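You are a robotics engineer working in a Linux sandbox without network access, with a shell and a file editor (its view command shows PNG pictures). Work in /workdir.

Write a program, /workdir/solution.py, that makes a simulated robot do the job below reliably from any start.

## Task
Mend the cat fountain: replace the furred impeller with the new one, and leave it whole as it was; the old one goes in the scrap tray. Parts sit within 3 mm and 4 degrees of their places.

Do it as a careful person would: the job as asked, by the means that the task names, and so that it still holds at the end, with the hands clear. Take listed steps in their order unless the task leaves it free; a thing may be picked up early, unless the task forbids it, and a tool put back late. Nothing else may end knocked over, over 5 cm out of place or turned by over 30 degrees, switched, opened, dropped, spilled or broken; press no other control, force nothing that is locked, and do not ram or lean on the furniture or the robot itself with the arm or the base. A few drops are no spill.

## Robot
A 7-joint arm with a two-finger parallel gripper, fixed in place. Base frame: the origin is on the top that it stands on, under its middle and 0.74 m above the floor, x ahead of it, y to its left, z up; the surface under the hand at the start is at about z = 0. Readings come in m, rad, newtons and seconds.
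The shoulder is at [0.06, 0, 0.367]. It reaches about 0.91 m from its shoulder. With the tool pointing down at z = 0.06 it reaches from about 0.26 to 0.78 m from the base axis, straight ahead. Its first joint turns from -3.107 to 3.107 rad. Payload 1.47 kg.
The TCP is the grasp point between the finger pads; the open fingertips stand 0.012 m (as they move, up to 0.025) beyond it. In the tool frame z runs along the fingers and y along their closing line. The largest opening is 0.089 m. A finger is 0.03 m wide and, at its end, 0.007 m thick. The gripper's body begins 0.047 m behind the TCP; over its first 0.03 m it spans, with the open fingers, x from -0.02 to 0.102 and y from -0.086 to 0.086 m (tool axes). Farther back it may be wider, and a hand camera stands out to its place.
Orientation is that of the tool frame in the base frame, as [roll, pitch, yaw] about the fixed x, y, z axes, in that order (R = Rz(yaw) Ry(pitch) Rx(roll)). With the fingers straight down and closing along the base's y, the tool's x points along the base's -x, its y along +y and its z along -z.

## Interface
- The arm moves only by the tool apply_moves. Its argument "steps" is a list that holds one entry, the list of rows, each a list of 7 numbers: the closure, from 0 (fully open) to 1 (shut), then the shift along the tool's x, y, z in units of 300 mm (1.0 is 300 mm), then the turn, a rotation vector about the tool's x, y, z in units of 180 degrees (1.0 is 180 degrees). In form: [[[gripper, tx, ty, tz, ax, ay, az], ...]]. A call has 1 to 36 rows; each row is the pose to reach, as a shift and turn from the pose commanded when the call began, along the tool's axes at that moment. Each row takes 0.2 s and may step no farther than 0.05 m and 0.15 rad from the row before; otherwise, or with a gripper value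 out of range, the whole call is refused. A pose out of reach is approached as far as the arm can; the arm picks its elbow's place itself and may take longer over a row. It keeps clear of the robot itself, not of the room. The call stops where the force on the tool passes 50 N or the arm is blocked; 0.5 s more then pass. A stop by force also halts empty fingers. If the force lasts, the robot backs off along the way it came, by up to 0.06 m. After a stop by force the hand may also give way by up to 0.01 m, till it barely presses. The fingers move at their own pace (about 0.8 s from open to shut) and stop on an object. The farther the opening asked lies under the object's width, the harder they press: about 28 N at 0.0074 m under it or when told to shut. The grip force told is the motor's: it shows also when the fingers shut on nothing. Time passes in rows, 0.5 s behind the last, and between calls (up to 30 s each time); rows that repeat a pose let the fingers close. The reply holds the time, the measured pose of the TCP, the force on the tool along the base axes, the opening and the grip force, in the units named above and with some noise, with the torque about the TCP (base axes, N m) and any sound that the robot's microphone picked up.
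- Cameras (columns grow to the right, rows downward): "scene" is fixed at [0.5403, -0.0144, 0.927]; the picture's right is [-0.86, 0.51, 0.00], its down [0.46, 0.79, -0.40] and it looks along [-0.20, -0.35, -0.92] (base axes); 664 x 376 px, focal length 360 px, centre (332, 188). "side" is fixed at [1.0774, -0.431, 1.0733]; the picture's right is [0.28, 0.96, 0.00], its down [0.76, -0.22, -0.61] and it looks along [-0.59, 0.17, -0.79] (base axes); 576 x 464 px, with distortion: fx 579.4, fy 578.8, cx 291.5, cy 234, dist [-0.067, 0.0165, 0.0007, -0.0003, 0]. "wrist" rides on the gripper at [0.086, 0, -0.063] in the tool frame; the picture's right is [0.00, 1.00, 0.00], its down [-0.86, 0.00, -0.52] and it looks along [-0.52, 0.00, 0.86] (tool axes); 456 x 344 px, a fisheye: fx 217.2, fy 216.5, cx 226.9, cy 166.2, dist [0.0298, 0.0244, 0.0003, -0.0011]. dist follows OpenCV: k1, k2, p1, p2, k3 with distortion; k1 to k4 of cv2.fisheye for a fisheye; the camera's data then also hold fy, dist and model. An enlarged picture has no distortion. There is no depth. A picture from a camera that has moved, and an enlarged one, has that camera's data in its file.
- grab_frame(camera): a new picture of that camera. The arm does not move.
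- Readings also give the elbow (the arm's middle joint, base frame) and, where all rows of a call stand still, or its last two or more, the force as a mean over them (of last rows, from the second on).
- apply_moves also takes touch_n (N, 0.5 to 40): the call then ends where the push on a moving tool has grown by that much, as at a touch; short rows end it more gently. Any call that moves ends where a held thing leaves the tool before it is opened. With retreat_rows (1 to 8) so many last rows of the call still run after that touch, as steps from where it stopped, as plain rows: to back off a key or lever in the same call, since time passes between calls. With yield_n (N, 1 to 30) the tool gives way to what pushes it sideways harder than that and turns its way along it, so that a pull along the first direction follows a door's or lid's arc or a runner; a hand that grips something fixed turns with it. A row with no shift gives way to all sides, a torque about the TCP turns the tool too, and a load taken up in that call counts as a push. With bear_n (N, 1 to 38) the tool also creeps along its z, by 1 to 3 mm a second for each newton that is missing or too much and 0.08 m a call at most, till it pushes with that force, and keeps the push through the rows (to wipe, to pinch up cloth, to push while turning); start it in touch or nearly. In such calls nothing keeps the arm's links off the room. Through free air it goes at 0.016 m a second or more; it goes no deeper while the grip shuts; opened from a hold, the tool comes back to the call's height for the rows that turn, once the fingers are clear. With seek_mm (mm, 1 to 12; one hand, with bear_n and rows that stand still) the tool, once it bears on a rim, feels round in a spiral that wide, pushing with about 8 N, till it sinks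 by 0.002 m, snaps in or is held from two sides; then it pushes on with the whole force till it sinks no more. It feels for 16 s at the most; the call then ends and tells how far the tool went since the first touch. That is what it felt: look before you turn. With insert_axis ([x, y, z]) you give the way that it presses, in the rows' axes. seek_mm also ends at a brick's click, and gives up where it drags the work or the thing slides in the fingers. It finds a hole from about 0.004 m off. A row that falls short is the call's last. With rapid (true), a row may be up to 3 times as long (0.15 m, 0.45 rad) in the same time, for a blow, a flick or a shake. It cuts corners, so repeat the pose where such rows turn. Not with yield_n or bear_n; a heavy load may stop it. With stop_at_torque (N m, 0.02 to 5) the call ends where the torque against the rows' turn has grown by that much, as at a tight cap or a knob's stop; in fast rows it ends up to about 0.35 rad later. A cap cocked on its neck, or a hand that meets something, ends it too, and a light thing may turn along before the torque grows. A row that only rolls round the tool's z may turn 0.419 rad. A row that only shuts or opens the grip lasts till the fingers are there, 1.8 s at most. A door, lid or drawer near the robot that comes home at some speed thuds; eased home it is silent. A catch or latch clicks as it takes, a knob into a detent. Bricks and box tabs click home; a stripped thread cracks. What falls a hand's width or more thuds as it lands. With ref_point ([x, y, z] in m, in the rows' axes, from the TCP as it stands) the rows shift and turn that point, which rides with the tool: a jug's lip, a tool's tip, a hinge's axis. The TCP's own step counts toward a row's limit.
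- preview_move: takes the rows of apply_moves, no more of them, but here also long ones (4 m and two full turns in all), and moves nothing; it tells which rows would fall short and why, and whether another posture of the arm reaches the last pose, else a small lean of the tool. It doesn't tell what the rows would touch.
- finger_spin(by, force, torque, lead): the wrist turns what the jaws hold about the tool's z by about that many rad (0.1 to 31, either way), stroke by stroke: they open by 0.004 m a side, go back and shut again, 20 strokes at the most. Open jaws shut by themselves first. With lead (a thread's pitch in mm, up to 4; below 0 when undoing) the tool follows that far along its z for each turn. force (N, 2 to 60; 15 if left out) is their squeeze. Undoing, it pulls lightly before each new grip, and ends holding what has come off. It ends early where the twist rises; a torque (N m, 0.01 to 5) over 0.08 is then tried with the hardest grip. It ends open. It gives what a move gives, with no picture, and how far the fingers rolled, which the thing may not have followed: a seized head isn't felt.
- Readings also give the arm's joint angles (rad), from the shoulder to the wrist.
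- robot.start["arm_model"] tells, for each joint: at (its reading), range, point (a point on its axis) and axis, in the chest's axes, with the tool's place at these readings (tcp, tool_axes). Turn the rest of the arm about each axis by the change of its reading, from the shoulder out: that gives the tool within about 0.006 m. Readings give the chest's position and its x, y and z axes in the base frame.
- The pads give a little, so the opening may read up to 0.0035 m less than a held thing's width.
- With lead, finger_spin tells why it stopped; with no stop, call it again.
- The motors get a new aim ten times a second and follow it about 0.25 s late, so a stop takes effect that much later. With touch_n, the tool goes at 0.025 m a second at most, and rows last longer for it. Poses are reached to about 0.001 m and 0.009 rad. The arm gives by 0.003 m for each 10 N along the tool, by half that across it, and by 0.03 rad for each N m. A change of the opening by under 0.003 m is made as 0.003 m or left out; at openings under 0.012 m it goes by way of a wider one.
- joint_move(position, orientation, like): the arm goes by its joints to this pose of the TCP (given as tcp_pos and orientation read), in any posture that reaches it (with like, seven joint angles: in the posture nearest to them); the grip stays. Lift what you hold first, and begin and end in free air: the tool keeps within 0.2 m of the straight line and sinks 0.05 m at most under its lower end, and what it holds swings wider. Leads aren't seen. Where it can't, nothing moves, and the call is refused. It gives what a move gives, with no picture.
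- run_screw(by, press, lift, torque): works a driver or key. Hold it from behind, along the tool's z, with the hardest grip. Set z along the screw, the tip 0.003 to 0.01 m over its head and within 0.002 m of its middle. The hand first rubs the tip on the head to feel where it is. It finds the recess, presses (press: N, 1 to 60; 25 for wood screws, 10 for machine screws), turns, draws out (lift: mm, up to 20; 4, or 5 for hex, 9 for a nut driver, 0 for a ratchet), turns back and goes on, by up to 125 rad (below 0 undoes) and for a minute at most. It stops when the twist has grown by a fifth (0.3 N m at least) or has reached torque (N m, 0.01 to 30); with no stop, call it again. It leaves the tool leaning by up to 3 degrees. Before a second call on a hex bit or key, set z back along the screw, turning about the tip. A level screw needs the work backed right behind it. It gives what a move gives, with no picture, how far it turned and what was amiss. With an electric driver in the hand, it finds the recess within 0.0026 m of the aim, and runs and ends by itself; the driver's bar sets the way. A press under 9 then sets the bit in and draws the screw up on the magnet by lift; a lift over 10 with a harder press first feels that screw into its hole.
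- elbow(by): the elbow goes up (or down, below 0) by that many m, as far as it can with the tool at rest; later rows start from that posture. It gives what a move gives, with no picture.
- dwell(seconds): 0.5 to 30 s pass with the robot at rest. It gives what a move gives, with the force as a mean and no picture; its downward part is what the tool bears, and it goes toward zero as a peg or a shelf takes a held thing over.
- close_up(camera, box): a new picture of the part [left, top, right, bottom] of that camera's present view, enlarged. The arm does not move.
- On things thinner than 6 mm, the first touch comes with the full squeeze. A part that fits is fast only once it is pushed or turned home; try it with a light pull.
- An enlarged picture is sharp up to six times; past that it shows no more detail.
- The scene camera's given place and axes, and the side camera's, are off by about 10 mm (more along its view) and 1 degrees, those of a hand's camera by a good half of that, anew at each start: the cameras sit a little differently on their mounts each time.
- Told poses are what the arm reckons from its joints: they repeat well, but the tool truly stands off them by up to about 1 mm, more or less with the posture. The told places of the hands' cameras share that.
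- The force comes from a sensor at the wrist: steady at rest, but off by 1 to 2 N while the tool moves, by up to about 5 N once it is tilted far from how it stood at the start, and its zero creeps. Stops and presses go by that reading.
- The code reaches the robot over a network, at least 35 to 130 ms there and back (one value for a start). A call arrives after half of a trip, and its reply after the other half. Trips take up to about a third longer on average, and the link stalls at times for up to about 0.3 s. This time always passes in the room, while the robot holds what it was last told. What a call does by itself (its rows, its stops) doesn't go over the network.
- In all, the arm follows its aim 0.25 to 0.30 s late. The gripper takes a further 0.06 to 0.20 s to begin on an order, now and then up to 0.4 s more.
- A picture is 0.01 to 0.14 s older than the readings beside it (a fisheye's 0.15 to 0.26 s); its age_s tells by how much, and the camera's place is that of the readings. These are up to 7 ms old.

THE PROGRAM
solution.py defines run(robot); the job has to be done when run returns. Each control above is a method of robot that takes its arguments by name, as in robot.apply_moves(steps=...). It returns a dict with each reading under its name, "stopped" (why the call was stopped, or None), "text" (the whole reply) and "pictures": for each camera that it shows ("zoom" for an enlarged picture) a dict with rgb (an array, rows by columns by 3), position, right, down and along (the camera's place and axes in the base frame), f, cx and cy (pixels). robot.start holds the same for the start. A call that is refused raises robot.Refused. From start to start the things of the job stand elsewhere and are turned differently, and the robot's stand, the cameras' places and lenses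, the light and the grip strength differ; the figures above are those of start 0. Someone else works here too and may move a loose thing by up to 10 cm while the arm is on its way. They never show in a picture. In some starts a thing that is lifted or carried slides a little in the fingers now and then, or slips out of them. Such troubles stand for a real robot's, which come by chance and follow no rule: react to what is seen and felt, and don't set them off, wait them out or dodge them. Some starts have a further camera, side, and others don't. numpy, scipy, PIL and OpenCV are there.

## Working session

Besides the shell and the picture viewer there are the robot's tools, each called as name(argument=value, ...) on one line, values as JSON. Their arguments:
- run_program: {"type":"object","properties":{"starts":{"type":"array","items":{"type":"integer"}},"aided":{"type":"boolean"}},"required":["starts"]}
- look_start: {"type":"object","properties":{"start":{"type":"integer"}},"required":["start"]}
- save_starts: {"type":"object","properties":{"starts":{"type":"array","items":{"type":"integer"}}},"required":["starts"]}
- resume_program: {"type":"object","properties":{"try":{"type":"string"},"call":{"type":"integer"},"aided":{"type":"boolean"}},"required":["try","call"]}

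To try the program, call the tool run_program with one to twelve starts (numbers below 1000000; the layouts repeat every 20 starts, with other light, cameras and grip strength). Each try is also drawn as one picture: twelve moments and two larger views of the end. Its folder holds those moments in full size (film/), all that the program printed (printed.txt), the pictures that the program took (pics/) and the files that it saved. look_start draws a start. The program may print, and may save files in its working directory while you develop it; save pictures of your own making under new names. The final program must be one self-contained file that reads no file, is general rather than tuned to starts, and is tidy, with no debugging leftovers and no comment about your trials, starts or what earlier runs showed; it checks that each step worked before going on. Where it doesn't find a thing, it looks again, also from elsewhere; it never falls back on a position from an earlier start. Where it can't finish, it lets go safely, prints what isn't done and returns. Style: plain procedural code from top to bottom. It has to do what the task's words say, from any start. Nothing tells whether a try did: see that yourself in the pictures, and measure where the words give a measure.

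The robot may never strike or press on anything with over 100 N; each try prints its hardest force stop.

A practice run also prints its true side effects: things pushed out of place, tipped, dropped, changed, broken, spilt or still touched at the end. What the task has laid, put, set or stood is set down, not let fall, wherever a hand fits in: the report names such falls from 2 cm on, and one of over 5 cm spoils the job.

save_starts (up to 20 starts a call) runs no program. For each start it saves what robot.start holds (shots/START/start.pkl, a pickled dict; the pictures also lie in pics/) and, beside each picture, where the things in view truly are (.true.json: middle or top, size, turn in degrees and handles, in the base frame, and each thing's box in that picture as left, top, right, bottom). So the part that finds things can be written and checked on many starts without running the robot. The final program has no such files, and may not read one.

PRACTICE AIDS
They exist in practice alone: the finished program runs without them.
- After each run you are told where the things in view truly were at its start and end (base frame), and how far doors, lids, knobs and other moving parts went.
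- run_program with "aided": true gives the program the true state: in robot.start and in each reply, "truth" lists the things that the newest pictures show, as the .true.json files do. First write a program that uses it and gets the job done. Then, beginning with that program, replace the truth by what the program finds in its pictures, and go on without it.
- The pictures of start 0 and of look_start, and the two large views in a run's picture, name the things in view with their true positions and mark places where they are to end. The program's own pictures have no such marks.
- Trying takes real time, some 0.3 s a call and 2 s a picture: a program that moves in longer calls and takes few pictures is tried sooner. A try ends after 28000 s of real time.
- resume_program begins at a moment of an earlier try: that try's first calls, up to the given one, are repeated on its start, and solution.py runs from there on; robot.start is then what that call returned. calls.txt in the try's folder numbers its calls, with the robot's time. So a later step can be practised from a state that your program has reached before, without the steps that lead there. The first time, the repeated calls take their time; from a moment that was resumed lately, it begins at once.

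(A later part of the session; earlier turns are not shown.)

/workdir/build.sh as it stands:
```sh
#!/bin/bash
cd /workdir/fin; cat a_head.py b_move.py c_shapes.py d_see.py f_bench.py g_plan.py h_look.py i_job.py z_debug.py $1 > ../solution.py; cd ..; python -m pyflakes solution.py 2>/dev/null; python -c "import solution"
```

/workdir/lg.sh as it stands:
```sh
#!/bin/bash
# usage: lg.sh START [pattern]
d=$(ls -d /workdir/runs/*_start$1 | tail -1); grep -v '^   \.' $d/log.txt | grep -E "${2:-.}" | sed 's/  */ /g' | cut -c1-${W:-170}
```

```bash
cd /workdir && cat > dl.sh <<'E'
#!/bin/bash
# compact log around mishaps: dl.sh START [max lines]
W=125 ./lg.sh $1 | grep -v -E 'travel level|riser sup|ELBOW' | awk '/DROPPED|AGAIN/{on=1} on{print} /DONE/{on=0}' | sed -E 's/ slid \[[^]]*\] \[[^]]*\]//; s/ moved \[[^]]*\]//; s/ yaw -?[0-9]+//; s/impeller/imp/g; s/^\[([0-9]+)\.[0-9] /[\1 /' | head -${2:-40}
E
chmod +x dl.sh; for s in 201 202 203; do echo == $s; ./dl.sh $s 42; done
```

```text
== 201
[142 #23] DROPPED dish [ 0.494 -0.357 0.169]
[143 #23] AGAIN dish bench dish
[156 #27] search dish [ 0.495 -0.358 0.03 ] best 0.25 ERR [-134.8 51.7 -12.5] tilt 19/29
[167 #29] search dish [ 0.565 -0.368 0.097] best 0.94 ERR [-1.0 1.7 -2.5] tilt 30/29
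[167 #29] plan dish bench cost 6.79 lean 0.30 [-0.118 -0.252 0. ] tilt 0.0
[171 #30] confirm dish sup 0.98 ERR [-0.3 1.6 -1.3] tilt 30/29
[178 #31] confirm dish sup 0.99 ERR [-0.4 1.9 -1.7] tilt 30/29
[197 #32] in hand dish sup 1.00 ERR [0.0 0.6 -0.4] tilt 0/0
[203 #32] SET dish bench -0.0003
[207 #33] confirm dish sup 1.00 ERR [-0.2 0.5 -0.2] tilt 0/0
[207 #33] DONE dish bench ERR [-0.3 0.5 0.0] tilt 0/0
[347 #48] DROPPED old imp [ 0.326 -0.286 0.134]
[348 #48] AGAIN old imp tray old imp
[368 #52] search old imp [ 0.446 -0.361 0.014] best 0.30 ERR [71.8 -40.9 -4.7] tilt 59/180
[378 #54] search old imp [ 0.376 -0.306 0.026] best 0.30 ERR [71.8 -40.9 -4.7] tilt 59/180
[388 #56] search old imp [ 0.436 -0.356 0.038] best 0.30 ERR [71.8 -40.9 -4.7] tilt 59/180
[399 #58] search old imp [ 0.366 -0.186 0.086] best 0.35 ERR [7.6 104.3 87.2] tilt 156/180
[427 #66] search old imp [ 0.441 -0.531 0.026] best 0.37 ERR [64.2 -232.8 4.8] tilt 10/180
[437 #68] search old imp [ 0.581 -0.531 0.014] best 0.62 ERR [204.3 -233.6 -4.5] tilt 1/180
[448 #70] search old imp [ 0.461 -0.351 0.026] best 0.62 ERR [204.3 -233.6 -4.5] tilt 1/180
[459 #72] search old imp [ 0.446 -0.521 0.05 ] best 0.62 ERR [204.3 -233.6 -4.5] tilt 1/180
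[459 #72] plan old imp tray cost 2.34 lean 0.20 [ 0.191 -0.221 0.004] tilt 0.0
[468 #73] confirm old imp sup 0.82 ERR [203.2 -233.9 -0.5] tilt 0/180
[471 #74] confirm old imp sup 0.79 ERR [203.1 -234.0 -0.5] tilt 0/180
[486 #75] in hand old imp sup 0.85 ERR [-188.2 78.7 43.3] tilt 0/180
[486 #75] confirm tray sup 0.82 ERR [0.3 1.6 0.1] tilt 0/0
[491 #75] SET old imp tray 0.0004
[494 #76] confirm old imp sup 0.92 ERR [-186.8 82.6 3.5] tilt 0/180
[494 #76] DONE old imp tray ERR [-186.9 82.6 3.5] tilt 0/180
[504 #77] AGAIN new imp seat new imp
[519 #81] search new imp [ 0.452 -0.529 0.05 ] best 0.20 ERR [258.6 -313.0 4.5] tilt 87/0
[529 #83] search new imp [ 0.442 -0.529 0.026] best 0.20 ERR [258.6 -313.0 4.5] tilt 87/0
[540 #85] search new imp [ 0.332 -0.449 0.014] best 0.20 ERR [258.6 -313.0 4.5] tilt 87/0
[552 #87] search new imp [ 0.467 -0.369 0.014] best 0.21 ERR [268.7 -132.3 16.0] tilt 41/0
[582 #95] search new imp [ 0.187 -0.219 0.014] best 0.79 ERR [-0.4 -0.5 0.6] tilt 1/0
[596 #95] plan new imp seat cost 1.72 lean 0.00 [ 0.462 -0.352 0.014] tilt 0.0
[600 #96] confirm new imp sup 0.79 ERR [-0.8 1.1 -0.5] tilt 0/0
[604 #97] confirm new imp sup 0.74 ERR [-0.7 0.8 -0.5] tilt 0/0
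[612 #98] in hand new imp sup 0.95 ERR [0.3 0.5 0.0] tilt 1/0
[612 #98] confirm pump sup 0.86 ERR [-0.5 0.5 -0.0] tilt 0/0
[618 #98] SET new imp seat 0.0002
[622 #99] confirm new imp sup 0.90 ERR [-0.5 0.9 -0.5] tilt 0/0
== 202
[120 #21] DROPPED dish [ 0.166 -0.518 0.169]
[122 #21] AGAIN dish bench dish
[135 #25] search dish [ 0.167 -0.52 0.03 ] best 0.34 ERR [32.0 179.0 -4.1] tilt 21/27
[147 #27] search dish [ 0.137 -0.595 0.061] best 0.99 ERR [1.6 1.2 -0.5] tilt 27/27
[147 #27] plan dish bench cost 6.43 lean 0.30 [-0.166 -0.251 0. ] tilt 0.0
[152 #28] confirm dish sup 0.95 ERR [1.6 1.1 -0.3] tilt 27/27
[157 #29] confirm dish sup 0.97 ERR [1.5 0.8 0.1] tilt 27/27
[177 #30] in hand dish sup 0.97 ERR [1.0 0.0 0.5] tilt 1/1
[181 #30] SET dish bench 0.0001
[185 #31] confirm dish sup 1.00 ERR [1.7 0.9 -0.0] tilt 0/0
[185 #31] DONE dish bench ERR [1.8 0.9 -0.0] tilt 0/0
[205 #33] AGAIN filter bench filter
[217 #37] search filter [ 0.174 -0.49 0.03 ] best 0.94 ERR [1.5 0.8 0.3] tilt 0/0
[217 #37] plan filter bench cost 0.47 lean 0.00 [ 0.094 -0.651 0. ] tilt 0.0
[223 #38] confirm filter sup 0.95 ERR [1.1 1.1 0.4] tilt 0/0
[231 #39] confirm filter sup 0.88 ERR [1.9 1.0 0.4] tilt 0/0
[244 #40] in hand filter sup 0.95 ERR [1.4 1.2 -0.2] tilt 0/0
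[249 #40] SET filter bench 0.0000
[252 #41] confirm filter sup 0.97 ERR [1.3 1.1 -0.1] tilt 0/0
[252 #41] DONE filter bench ERR [1.3 1.1 0.0] tilt 0/0
[275 #43] DROPPED carrier [ 0.134 -0.57 0.159]
[277 #43] AGAIN carrier bench carrier
[290 #47] search carrier [ 0.133 -0.57 0.03 ] best 0.97 ERR [1.9 1.1 0.9] tilt 34/34
[290 #47] plan carrier bench cost 2.93 lean 0.20 [ 0.093 -0.651 0.022] tilt 0.0
[296 #48] confirm carrier sup 0.99 ERR [1.2 1.4 0.6] tilt 34/34
[301 #49] confirm carrier sup 0.95 ERR [1.6 1.2 0.6] tilt 34/34
[311 #50] in hand carrier sup 0.99 ERR [0.9 1.8 -0.1] tilt 0/0
[318 #50] SET carrier bench 0.0002
[322 #51] confirm carrier sup 0.37 ERR [0.6 0.2 3.0] tilt 1/14
[322 #51] AGAIN carrier bench carrier
[335 #55] search carrier [ 0.093 -0.652 0.03 ] best 0.98 ERR [1.2 1.1 0.1] tilt 15/14
[335 #55] plan carrier bench cost 1.62 lean 0.00 [ 0.093 -0.651 0.022] tilt 0.0
[341 #56] confirm carrier sup 0.98 ERR [1.3 1.9 0.3] tilt 14/14
[345 #57] confirm carrier sup 0.99 ERR [1.4 1.5 0.2] tilt 15/14
[355 #58] in hand carrier sup 0.98 ERR [1.5 1.5 -0.5] tilt 0/0
[360 #58] SET carrier bench -0.0002
[363 #59] confirm carrier sup 0.33 ERR [-3.0 -5.2 3.0] tilt 0/14
[363 #59] AGAIN carrier bench carrier
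[376 #63] search carrier [ 0.093 -0.652 0.03 ] best 0.98 ERR [1.3 0.3 -0.2] tilt 15/14
[376 #63] plan carrier bench cost 1.62 lean 0.00 [ 0.093 -0.651 0.022] tilt 0.0
[382 #64] confirm carrier sup 0.99 ERR [1.8 0.7 -0.0] tilt 14/14
[386 #65] confirm carrier sup 0.99 ERR [1.5 1.1 0.2] tilt 14/14
== 203
[214 #28] DROPPED carrier [ 0.407 -0.321 0.164]
[216 #28] AGAIN carrier bench carrier
[229 #32] search carrier [ 0.405 -0.319 0.03 ] best 0.94 ERR [0.5 -0.9 0.2] tilt 39/38
[229 #32] plan carrier bench cost 2.96 lean 0.10 [ 0.326 -0.26 0.026] tilt 0.0
[234 #33] confirm carrier sup 0.97 ERR [-0.3 -0.8 -0.0] tilt 38/38
[239 #34] confirm carrier sup 0.96 ERR [-0.4 -0.4 -0.2] tilt 39/38
[249 #35] in hand carrier sup 0.98 ERR [-0.4 -0.5 -0.3] tilt 0/0
[253 #35] SET carrier bench -0.0002
[256 #36] confirm carrier sup 0.97 ERR [0.1 -0.5 -0.0] tilt 0/0
[256 #36] DONE carrier bench ERR [0.1 -0.5 -0.0] tilt 0/0
[356 #47] DROPPED new imp [ 0.501 -0.429 0.136]
[357 #47] AGAIN new imp seat new imp
[370 #51] search new imp [ 0.583 -0.23 0.026] best 0.20 ERR [74.5 222.2 -11.5] tilt 64/0
[380 #53] search new imp [ 0.578 -0.25 0.05 ] best 0.20 ERR [74.5 222.2 -11.5] tilt 64/0
[390 #55] search new imp [ 0.588 -0.205 0.014] best 0.20 ERR [74.5 222.2 -11.5] tilt 64/0
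[403 #57] search new imp [ 0.508 -0.435 0.026] best 0.76 ERR [-0.2 -1.3 0.8] tilt 2/0
```

```bash
cd /workdir && ./build.sh && wc -l fin/*.py && cat fin/a_head.py fin/b_move.py fin/c_shapes.py
```

```text
  124 fin/a_head.py
  141 fin/b_move.py
   75 fin/c_shapes.py
  255 fin/d_see.py
  186 fin/f_bench.py
  243 fin/g_plan.py
  179 fin/h_look.py
  280 fin/i_job.py
   46 fin/z_debug.py
   23 fin/zz_drop.py
   26 fin/zz_probe.py
 1578 total
"""Mend the cat fountain: take it apart, swap the impeller, put it together again."""
from contextlib import suppress

import cv2
import numpy as np
from scipy import ndimage
from scipy.spatial.transform import Rotation

# The things, in metres. seat: height of the foot in the whole fountain; body: height of its wide part;
# width: where the fingers take it; tip: height of the fingertips over the foot; waist: where they take it
# when it has fallen over; ribs: edges that they go between; fold: its turning symmetry (0: round);
# tint: weights of log red, green and blue that make it stand out; spot: size of its patch of that tint.
PARTS = {
    'spout': dict(seat=0.092, height=0.031, body=0.031, radius=0.0235, width=0.0463, tip=0.010, waist=0.025,
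                  ribs=10, fold=10, tint=(0, 1, -1.2), spot=0.013),
    'dish': dict(seat=0.066, height=0.026, body=0.014, radius=0.090, width=0.0495, tip=0.0130,
                 floor=0.010, fold=18, tint=(-1, 0.5, 1), spot=0.045),
    'filter': dict(seat=0.053, height=0.022, body=0.009, radius=0.066, width=0.039, tip=0.0115,
                   floor=0.009, fold=6, tint=(-1.2, 1.2, -0.2), spot=0.035, spot_tint=(-1.2, 0.4, 1)),
    'carrier': dict(seat=0.050, height=0.030, body=0.013, radius=0.081, width=0.027, tip=0.010,
                    floor=0.0035, fold=24, tint=(-0.8, -0.4, 0.2), spot=0.04, spot_tint=(-1.5, 0, 1.2)),
    'cover': dict(seat=0.019, height=0.089, body=0.028, radius=0.026, width=0.016, tip=0.040, waist=0.052,
                  fold=0, tint=(-0.3, -0.3, 0), spot=0.016),
    'old impeller': dict(seat=0.014, height=0.027, body=0.027, radius=0.011, width=0.022, tip=0.0155, waist=0.020,
                         ribs=6, fold=2, tint=(-1, 0.2, -0.1), seated_tint=(1.4, 0, -1.6), spot=0.007),
    'new impeller': dict(seat=0.014, height=0.027, body=0.027, radius=0.011, width=0.022, tip=0.0155, waist=0.020,
                         ribs=6, fold=6, tint=(-1, 0.6, 0), spot=0.007),
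    'pump': dict(seat=0.0, height=0.027, body=0.027, radius=0.026, width=0.043,
                 fold=0, tint=(-0.3, -0.3, 0), spot=0.016),
    'riser': dict(seat=0.092, height=0.016, radius=0.008, fold=0, tint=(-0.3, -0.3, 0)),
    'tray': dict(height=0.022, radius=0.068, fold=2, tint=(0.8, -1, 0), spot=0.028),
}
STACK = ('cover', 'carrier', 'filter', 'dish', 'spout')
DISCS = ('carrier', 'filter', 'dish')
BASIN_RADIUS, BASIN_BORE, BASIN_HEIGHT, BASIN_FLOOR = 0.088, 0.078, 0.072, 0.006
LEAFLET_WIDTH, LEAFLET_HEIGHT, LEAFLET_SLOPE = 0.42, 0.266, 0.55
BENCH_DEPTH = 0.72
TRAY_INSIDE, TRAY_OUTSIDE, TRAY_FLOOR = np.array([0.050, 0.035]), np.array([0.055, 0.040]), 0.004

OPENING = 0.0887
SHOULDER = np.array([0.06, 0.0, 0.367])
STAND_LOW, STAND_HIGH = np.array([-0.135, -0.145, 0.0]), np.array([0.145, 0.205, 0.1])
LOOKOUT_HEIGHT = 0.41
UP, FLAT = np.array([0.0, 0.0, 1.0]), np.array([1.0, 1.0, 0.0])
CELL, GRID = 0.01, (141, 141, 30)

arm = {}      # the robot, its commanded pose and opening, what it holds and how, and its last reply
world = {}    # what is known of the bench and of the wrist camera's mount
where = {}    # name -> (foot position, rotation), for the things that are not in the hand
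seated = []   # what is in the fountain, from the pump up


class Stuck(Exception):
    """A step cannot be finished."""


    """A step went amiss and is to be tried again."""


# ---------------------------------------------------------------- geometry

def rot(vector):
    return Rotation.from_rotvec(vector).as_matrix()


def rot_z(angle):
    return rot(np.multiply.outer(angle, UP))


def wrap(angle, period=2 * np.pi):
    return (angle + period / 2) % period - period / 2


def tilt(R):
    return np.arccos(np.clip(R[2, 2], -1, 1))


def apart(a, b):
    """Distance between places, on the level."""
    return np.linalg.norm((a - b)[..., :2], axis=-1)


def heading(R):
    return np.arctan2(R[..., 1, 0], R[..., 0, 0])


def bearing(p):
    """Direction of a place as seen from the arm's first joint."""
    return np.arctan2(p[..., 1] - SHOULDER[1], p[..., 0] - SHOULDER[0])


def radial(p):
    """Distance of a place from the arm's first joint, on the level."""
    return apart(p, SHOULDER)


def facing(R):
    """The way that the camera's side of a tool faces, from the fingers' closing line."""
    return np.arctan2(R[..., 0, 1], -R[..., 1, 1])


def joint_gap(*gaps):
    """Distance from a body, given the distances from its faces along axes at right angles."""
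    gaps = np.array(gaps)
    return np.linalg.norm(np.maximum(gaps, 0), axis=0) + np.minimum(gaps.max(axis=0), 0)


def cylinder_gap(points, pose, radius, height, bore=-1.0):
    x, y, z = np.moveaxis((points - pose[0]) @ pose[1], -1, 0)
    out = np.hypot(x, y)
    return joint_gap(np.maximum(out - radius, bore - out), np.maximum(z - height, -z))


def tool_down(yaw, lean=0.0):
    """Fingers down, camera towards yaw; lean swings the fingertips to the camera's side."""
    return rot_z(yaw) @ rot([0.0, -lean, 0.0]) @ np.diag([1.0, -1.0, -1.0])


def fingertip(width):
    """How far the fingertips stand beyond the TCP at this opening."""
    return np.sqrt(0.055 ** 2 - (width / 2 - 0.0089) ** 2) - 0.030


# ---------------------------------------------------------------- moving

def measured():
    reply = arm['reply']
    return np.array(reply['tcp_pos']), Rotation.from_euler('xyz', reply['orientation']).as_matrix()


def force():
    reply = arm['reply']
    return np.array(reply.get('mean force', reply['ft_force']))


def heard(sound):
    return any(line.startswith('heard') and sound in line for line in arm['reply']['text'].split('\n'))


def follow(poses, **options):
    """Run through tool poses, one a row. False if the arm stopped or fell short."""
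    for first in range(0, len(poses), 36):
        chunk = poses[first:first + 36]
        p0, R0 = arm['p'], arm['R']
        closure = np.clip(1 - arm['width'] / OPENING, 0, 1)
        rows = [[closure, *(R0.T @ (p - p0) / 0.3), *(Rotation.from_matrix(R0.T @ R).as_rotvec() / np.pi)]
                for p, R in chunk]
        reply = arm['reply'] = arm['robot'].apply_moves(steps=[np.array(rows).tolist()], **options)
        arm['p'], arm['R'] = chunk[-1]
        log(reply)  #DEBUG
        if reply['stopped'] or 'out of reach' in reply['text']:
            arm['p'], arm['R'] = measured()
            return False
    return True


def catch_up():
    """In free air the arm stands where it was sent, so its readings correct the record of that."""
    p, R = measured()
    arm['p'] = arm['p'] + 0.5 * (p - arm['p'])
    arm['R'] = arm['R'] @ rot(0.5 * Rotation.from_matrix(arm['R'].T @ R).as_rotvec())


def move(p, R=None, step=0.03, rest=1, **options):
    """A straight move, then some rows at rest."""
    p0, R0 = arm['p'], arm['R']
    turn = Rotation.from_matrix(R0.T @ (R0 if R is None else R)).as_rotvec()
    count = int(max(np.linalg.norm(p - p0) / step, np.linalg.norm(turn) / 0.12)) + 1
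    shares = [*np.linspace(0, 1, count + 1)[1:], *[1.0] * rest]
    return follow([(p0 + (p - p0) * s, R0 @ rot(turn * s)) for s in shares], **options)


def settle(p, R, within=0.0006):
    """Move to a pose close by, and correct until the readings agree with it."""
    for _ in range(3):
        catch_up()
        move(p, R, step=0.01, rest=2)
        if np.linalg.norm(p - measured()[0]) < within:
            break


def shift_up(by, **options):
    return move(arm['p'] + by * UP, **options)


def set_fingers(width):
    arm['width'] = width
    follow([(arm['p'], arm['R'])])


def swing(start, end, count):
    """Poses from one tool pose to another that keep off the arm's foot and the wrist's stops."""
    (p0, R0), (p1, R1) = start, end
    b0 = bearing(p0)
    sweep = bearing(p1) - b0
    spin = sweep + wrap(facing(R1) - bearing(p1)) - wrap(facing(R0) - b0)
    tilt = Rotation.from_matrix(R0.T @ rot_z(-spin) @ R1).as_rotvec()
    least = min(radial(p0), radial(p1), 0.3)
    poses = []
    for s in np.linspace(0, 1, count + 1)[1:]:
        p = p0 + (p1 - p0) * s
        p = p + (p - SHOULDER) * FLAT * max(0.0, least / radial(p) - 1)
        poses.append((p, rot_z(spin * s) @ R0 @ rot(tilt * s)))
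    return poses


def glide(start, end):
    """swing() in as many rows as a smooth move takes."""
    fine = [start] + swing(start, end, 20)
    length = max(max(np.linalg.norm(b[0] - a[0]) / 0.035, Rotation.from_matrix(a[1].T @ b[1]).magnitude() / 0.13)
                 for a, b in zip(fine, fine[1:]))
    return swing(start, end, int(20 * length) + 1)


def sweep_to(p, R):
    path = glide((arm['p'], arm['R']), (p, R))
    return follow(path + path[-1:] * 2)


def lookout(way, out=0.3, aside=0.0, lean=0.3):
    """A tool pose high over the bench, so far out along a bearing and so far aside of it."""
    p = SHOULDER * FLAT + rot_z(way) @ [out, aside, LOOKOUT_HEIGHT]
    return p, tool_down(bearing(p), lean)


def rise():
    if arm['p'][2] < LOOKOUT_HEIGHT - 0.01:
        outward = (arm['p'] - SHOULDER) * FLAT / radial(arm['p'])
        shift_up(min(0.1, LOOKOUT_HEIGHT - arm['p'][2]), rest=0)
        move(arm['p'] * FLAT + LOOKOUT_HEIGHT * UP - outward * max(radial(arm['p']) - 0.55, 0))


def raise_elbow():
    """Turns of the hand make the elbow sag to one side; bring it back up, with the tool at rest in free air."""
    elbow = np.array(arm['reply']['elbow']) - SHOULDER
    if abs((elbow @ rot_z(bearing(arm['p'])))[1]) > 0.07:
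        with suppress(arm['robot'].Refused):
            arm['reply'] = arm['robot'].elbow(by=0.3)
            log(arm['reply'])  #DEBUG
            note('ELBOW', (elbow @ rot_z(bearing(arm['p']))).round(2), ((np.array(arm['reply']['elbow']) - SHOULDER) @ rot_z(bearing(arm['p']))).round(2))  #DEBUG


def twisted():
    joints = arm['reply']['joint angles']
    return abs(joints[2]) > 1.5 or abs(joints[4]) > 1.8


def untwist(way):
    """Go to the lookout on a bearing and bring the arm into its plain posture there."""
    rise()
    move(arm['p'], rot_z(np.clip(arm['reply']['joint angles'][6], -0.4, 0.4)) @ arm['R'], rest=0)
    p, R = lookout(way, 0.4)
    if sweep_to(p, R) and not twisted():
        return
    try:
        arm['reply'] = arm['robot'].joint_move(
            position=p.tolist(), orientation=Rotation.from_matrix(R).as_euler('xyz').tolist(),
            like=[float(way), -0.1, 0, 1.6, 0, 1.1, 0])
        log(arm['reply'])  #DEBUG
    except arm['robot'].Refused:
        note('REFUSED')  #DEBUG
        return
    arm['p'], arm['R'] = measured()
    move(p, R, rest=2)
# ---------------------------------------------------------------- shapes

def arc(radius, z, start=0.0, end=2 * np.pi, count=49):
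    angles = np.linspace(start, end, count)
    return np.stack([radius * np.cos(angles), radius * np.sin(angles), np.full(count, z)], axis=1)


def drum(*rims):
    """The convex body between some (radius, height) rims."""
    return np.vstack([arc(radius, z)[:-1] for radius, z in rims])


def block(xs, ys, zs):
    return np.stack(np.meshgrid(xs, ys, zs, indexing='ij'), axis=-1).reshape(-1, 3).astype(float)


def repeat(shade, piece, fold):
    return [(shade, piece @ rot_z(k * 2 * np.pi / fold).T) for k in range(fold)]


def impeller_shape(stem_shade, vane_tops):
    vanes = [(2, block((0, 0.0107), (-0.0008, 0.0008), (0.0169, top)) @ rot_z(k * np.pi / 3).T)
             for k, top in enumerate(vane_tops)]
    return [(stem_shade, drum((0.0072, 0.001), (0.0072, 0.0147))), (2, drum((0.0109, 0.0147), (0.0109, 0.0169))),
            (2, drum((0.0031, 0.0169), (0.0031, 0.0276))), *vanes]


PETAL = np.vstack([block([0.0211], (-0.0053, 0.0053), (0.021, 0.0301)), block([0.024], [0], (0.021, 0.0301))])
FILTER_PAD = np.vstack([arc(0.0625, 0.009, 0.015, np.pi / 3 - 0.015, 9), [0.0016, 0.0009, 0.009]])

# Each thing as convex pieces from the foot up: (shade, corners). A higher shade has more of its tint.
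SHAPES = {
    'spout': [(1, drum((0.0138, 0.0005), (0.0138, 0.021))), (1, drum((0.0218, 0.021), (0.0218, 0.0301))),
              *repeat(1, PETAL, 10), (1, drum((0.0065, 0.029), (0.0065, 0.031)))],
    'dish': [(1, drum((0.09, 0.006), (0.09, 0.014))), *repeat(0, arc(0.0024, 0.01, count=13) + [0.072, 0, 0], 18),
             (1, drum((0.0245, 0.01), (0.0245, 0.026)))],
    'filter': [(1, drum((0.0664, 0.009))), *repeat(0, FILTER_PAD, 6), (1, drum((0.0195, 0.009), (0.0195, 0.022)))],
    'carrier': [(1, drum((0.0778, 0.0126))), *repeat(2, block((0.0303, 0.0701), (-0.00125, 0.00125), [0.0035]), 24),
                (1, drum((0.0135, 0.0035), (0.0135, 0.03)))],
    'cover': [(1, drum((0.0258, 0), (0.0258, 0.027), (0.0247, 0.0283))),
              (1, drum((0.0078, 0.028), (0.0078, 0.0878), (0.0068, 0.0893)))],
    'old impeller': impeller_shape(2, (0.0276, 0.0276, 0.02) * 2),
    'new impeller': impeller_shape(1, (0.0276,) * 6),
    'pump': [(1, drum((0.0266, 0.0054), (0.0266, 0.02))), (1, drum((0.0222, 0.02), (0.0222, 0.027))),
             (2, drum((0.0082, 0.027)))],
    'riser': [(1, drum((0.0078, 0), (0.0078, 0.0148), (0.0068, 0.0163)))],
    'tray': [(1, np.vstack([block((-0.054, 0.054), (-0.033, 0.033), (0, 0.022)),
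                            block((-0.048, 0.048), (-0.039, 0.039), (0, 0.022))]))],
}
PLAIN = {'dish': SHAPES['dish'][:1], 'carrier': SHAPES['carrier'][:1],
         'filter': [SHAPES['filter'][0], (0, drum((0.0625, 0.009))), SHAPES['filter'][-1]]}
ROBOT = [block(*zip(STAND_LOW - 0.01, STAND_HIGH + 0.01)), SHOULDER * FLAT + drum((0.08, 0), (0.08, 0.35))]


def corners_of(name, pose):
    return pose[0] + np.vstack([corners for _, corners in SHAPES[name]]) @ pose[1].T


def middle_of(name, pose):
    return pose[0] + pose[1][:, 2] * PARTS[name]['height'] / 2


def hand_shape(width):
    """The fingers, their links and the palm as convex pieces in tool axes, drawn a little too large."""
    half, end = width / 2, fingertip(width)
    pieces = [block((-0.016, 0.016), (half - 0.0008, half + 0.008), (end + 0.0005, end - 0.05)),
              block((-0.016, 0.016), (half, half + 0.014), (end - 0.019, end - 0.05)),
              np.vstack([block((-0.018, 0.018), (half + 0.002, half + 0.024), (end - 0.04, end - 0.05)),
                         block((-0.018, 0.018), (0.004, 0.03), [-0.085])]),
              np.vstack([block((-0.014, 0.014), (half + 0.02, half + 0.044), (end - 0.06, end - 0.07)),
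                         block((-0.014, 0.014), (0.03, 0.05), [-0.10])])]
    palm = block((-0.04, 0.04), (-0.055, 0.055), (-0.064, -0.09))
    return [piece * [1, side, 1] for piece in pieces for side in (-1, 1)] + [palm]
```

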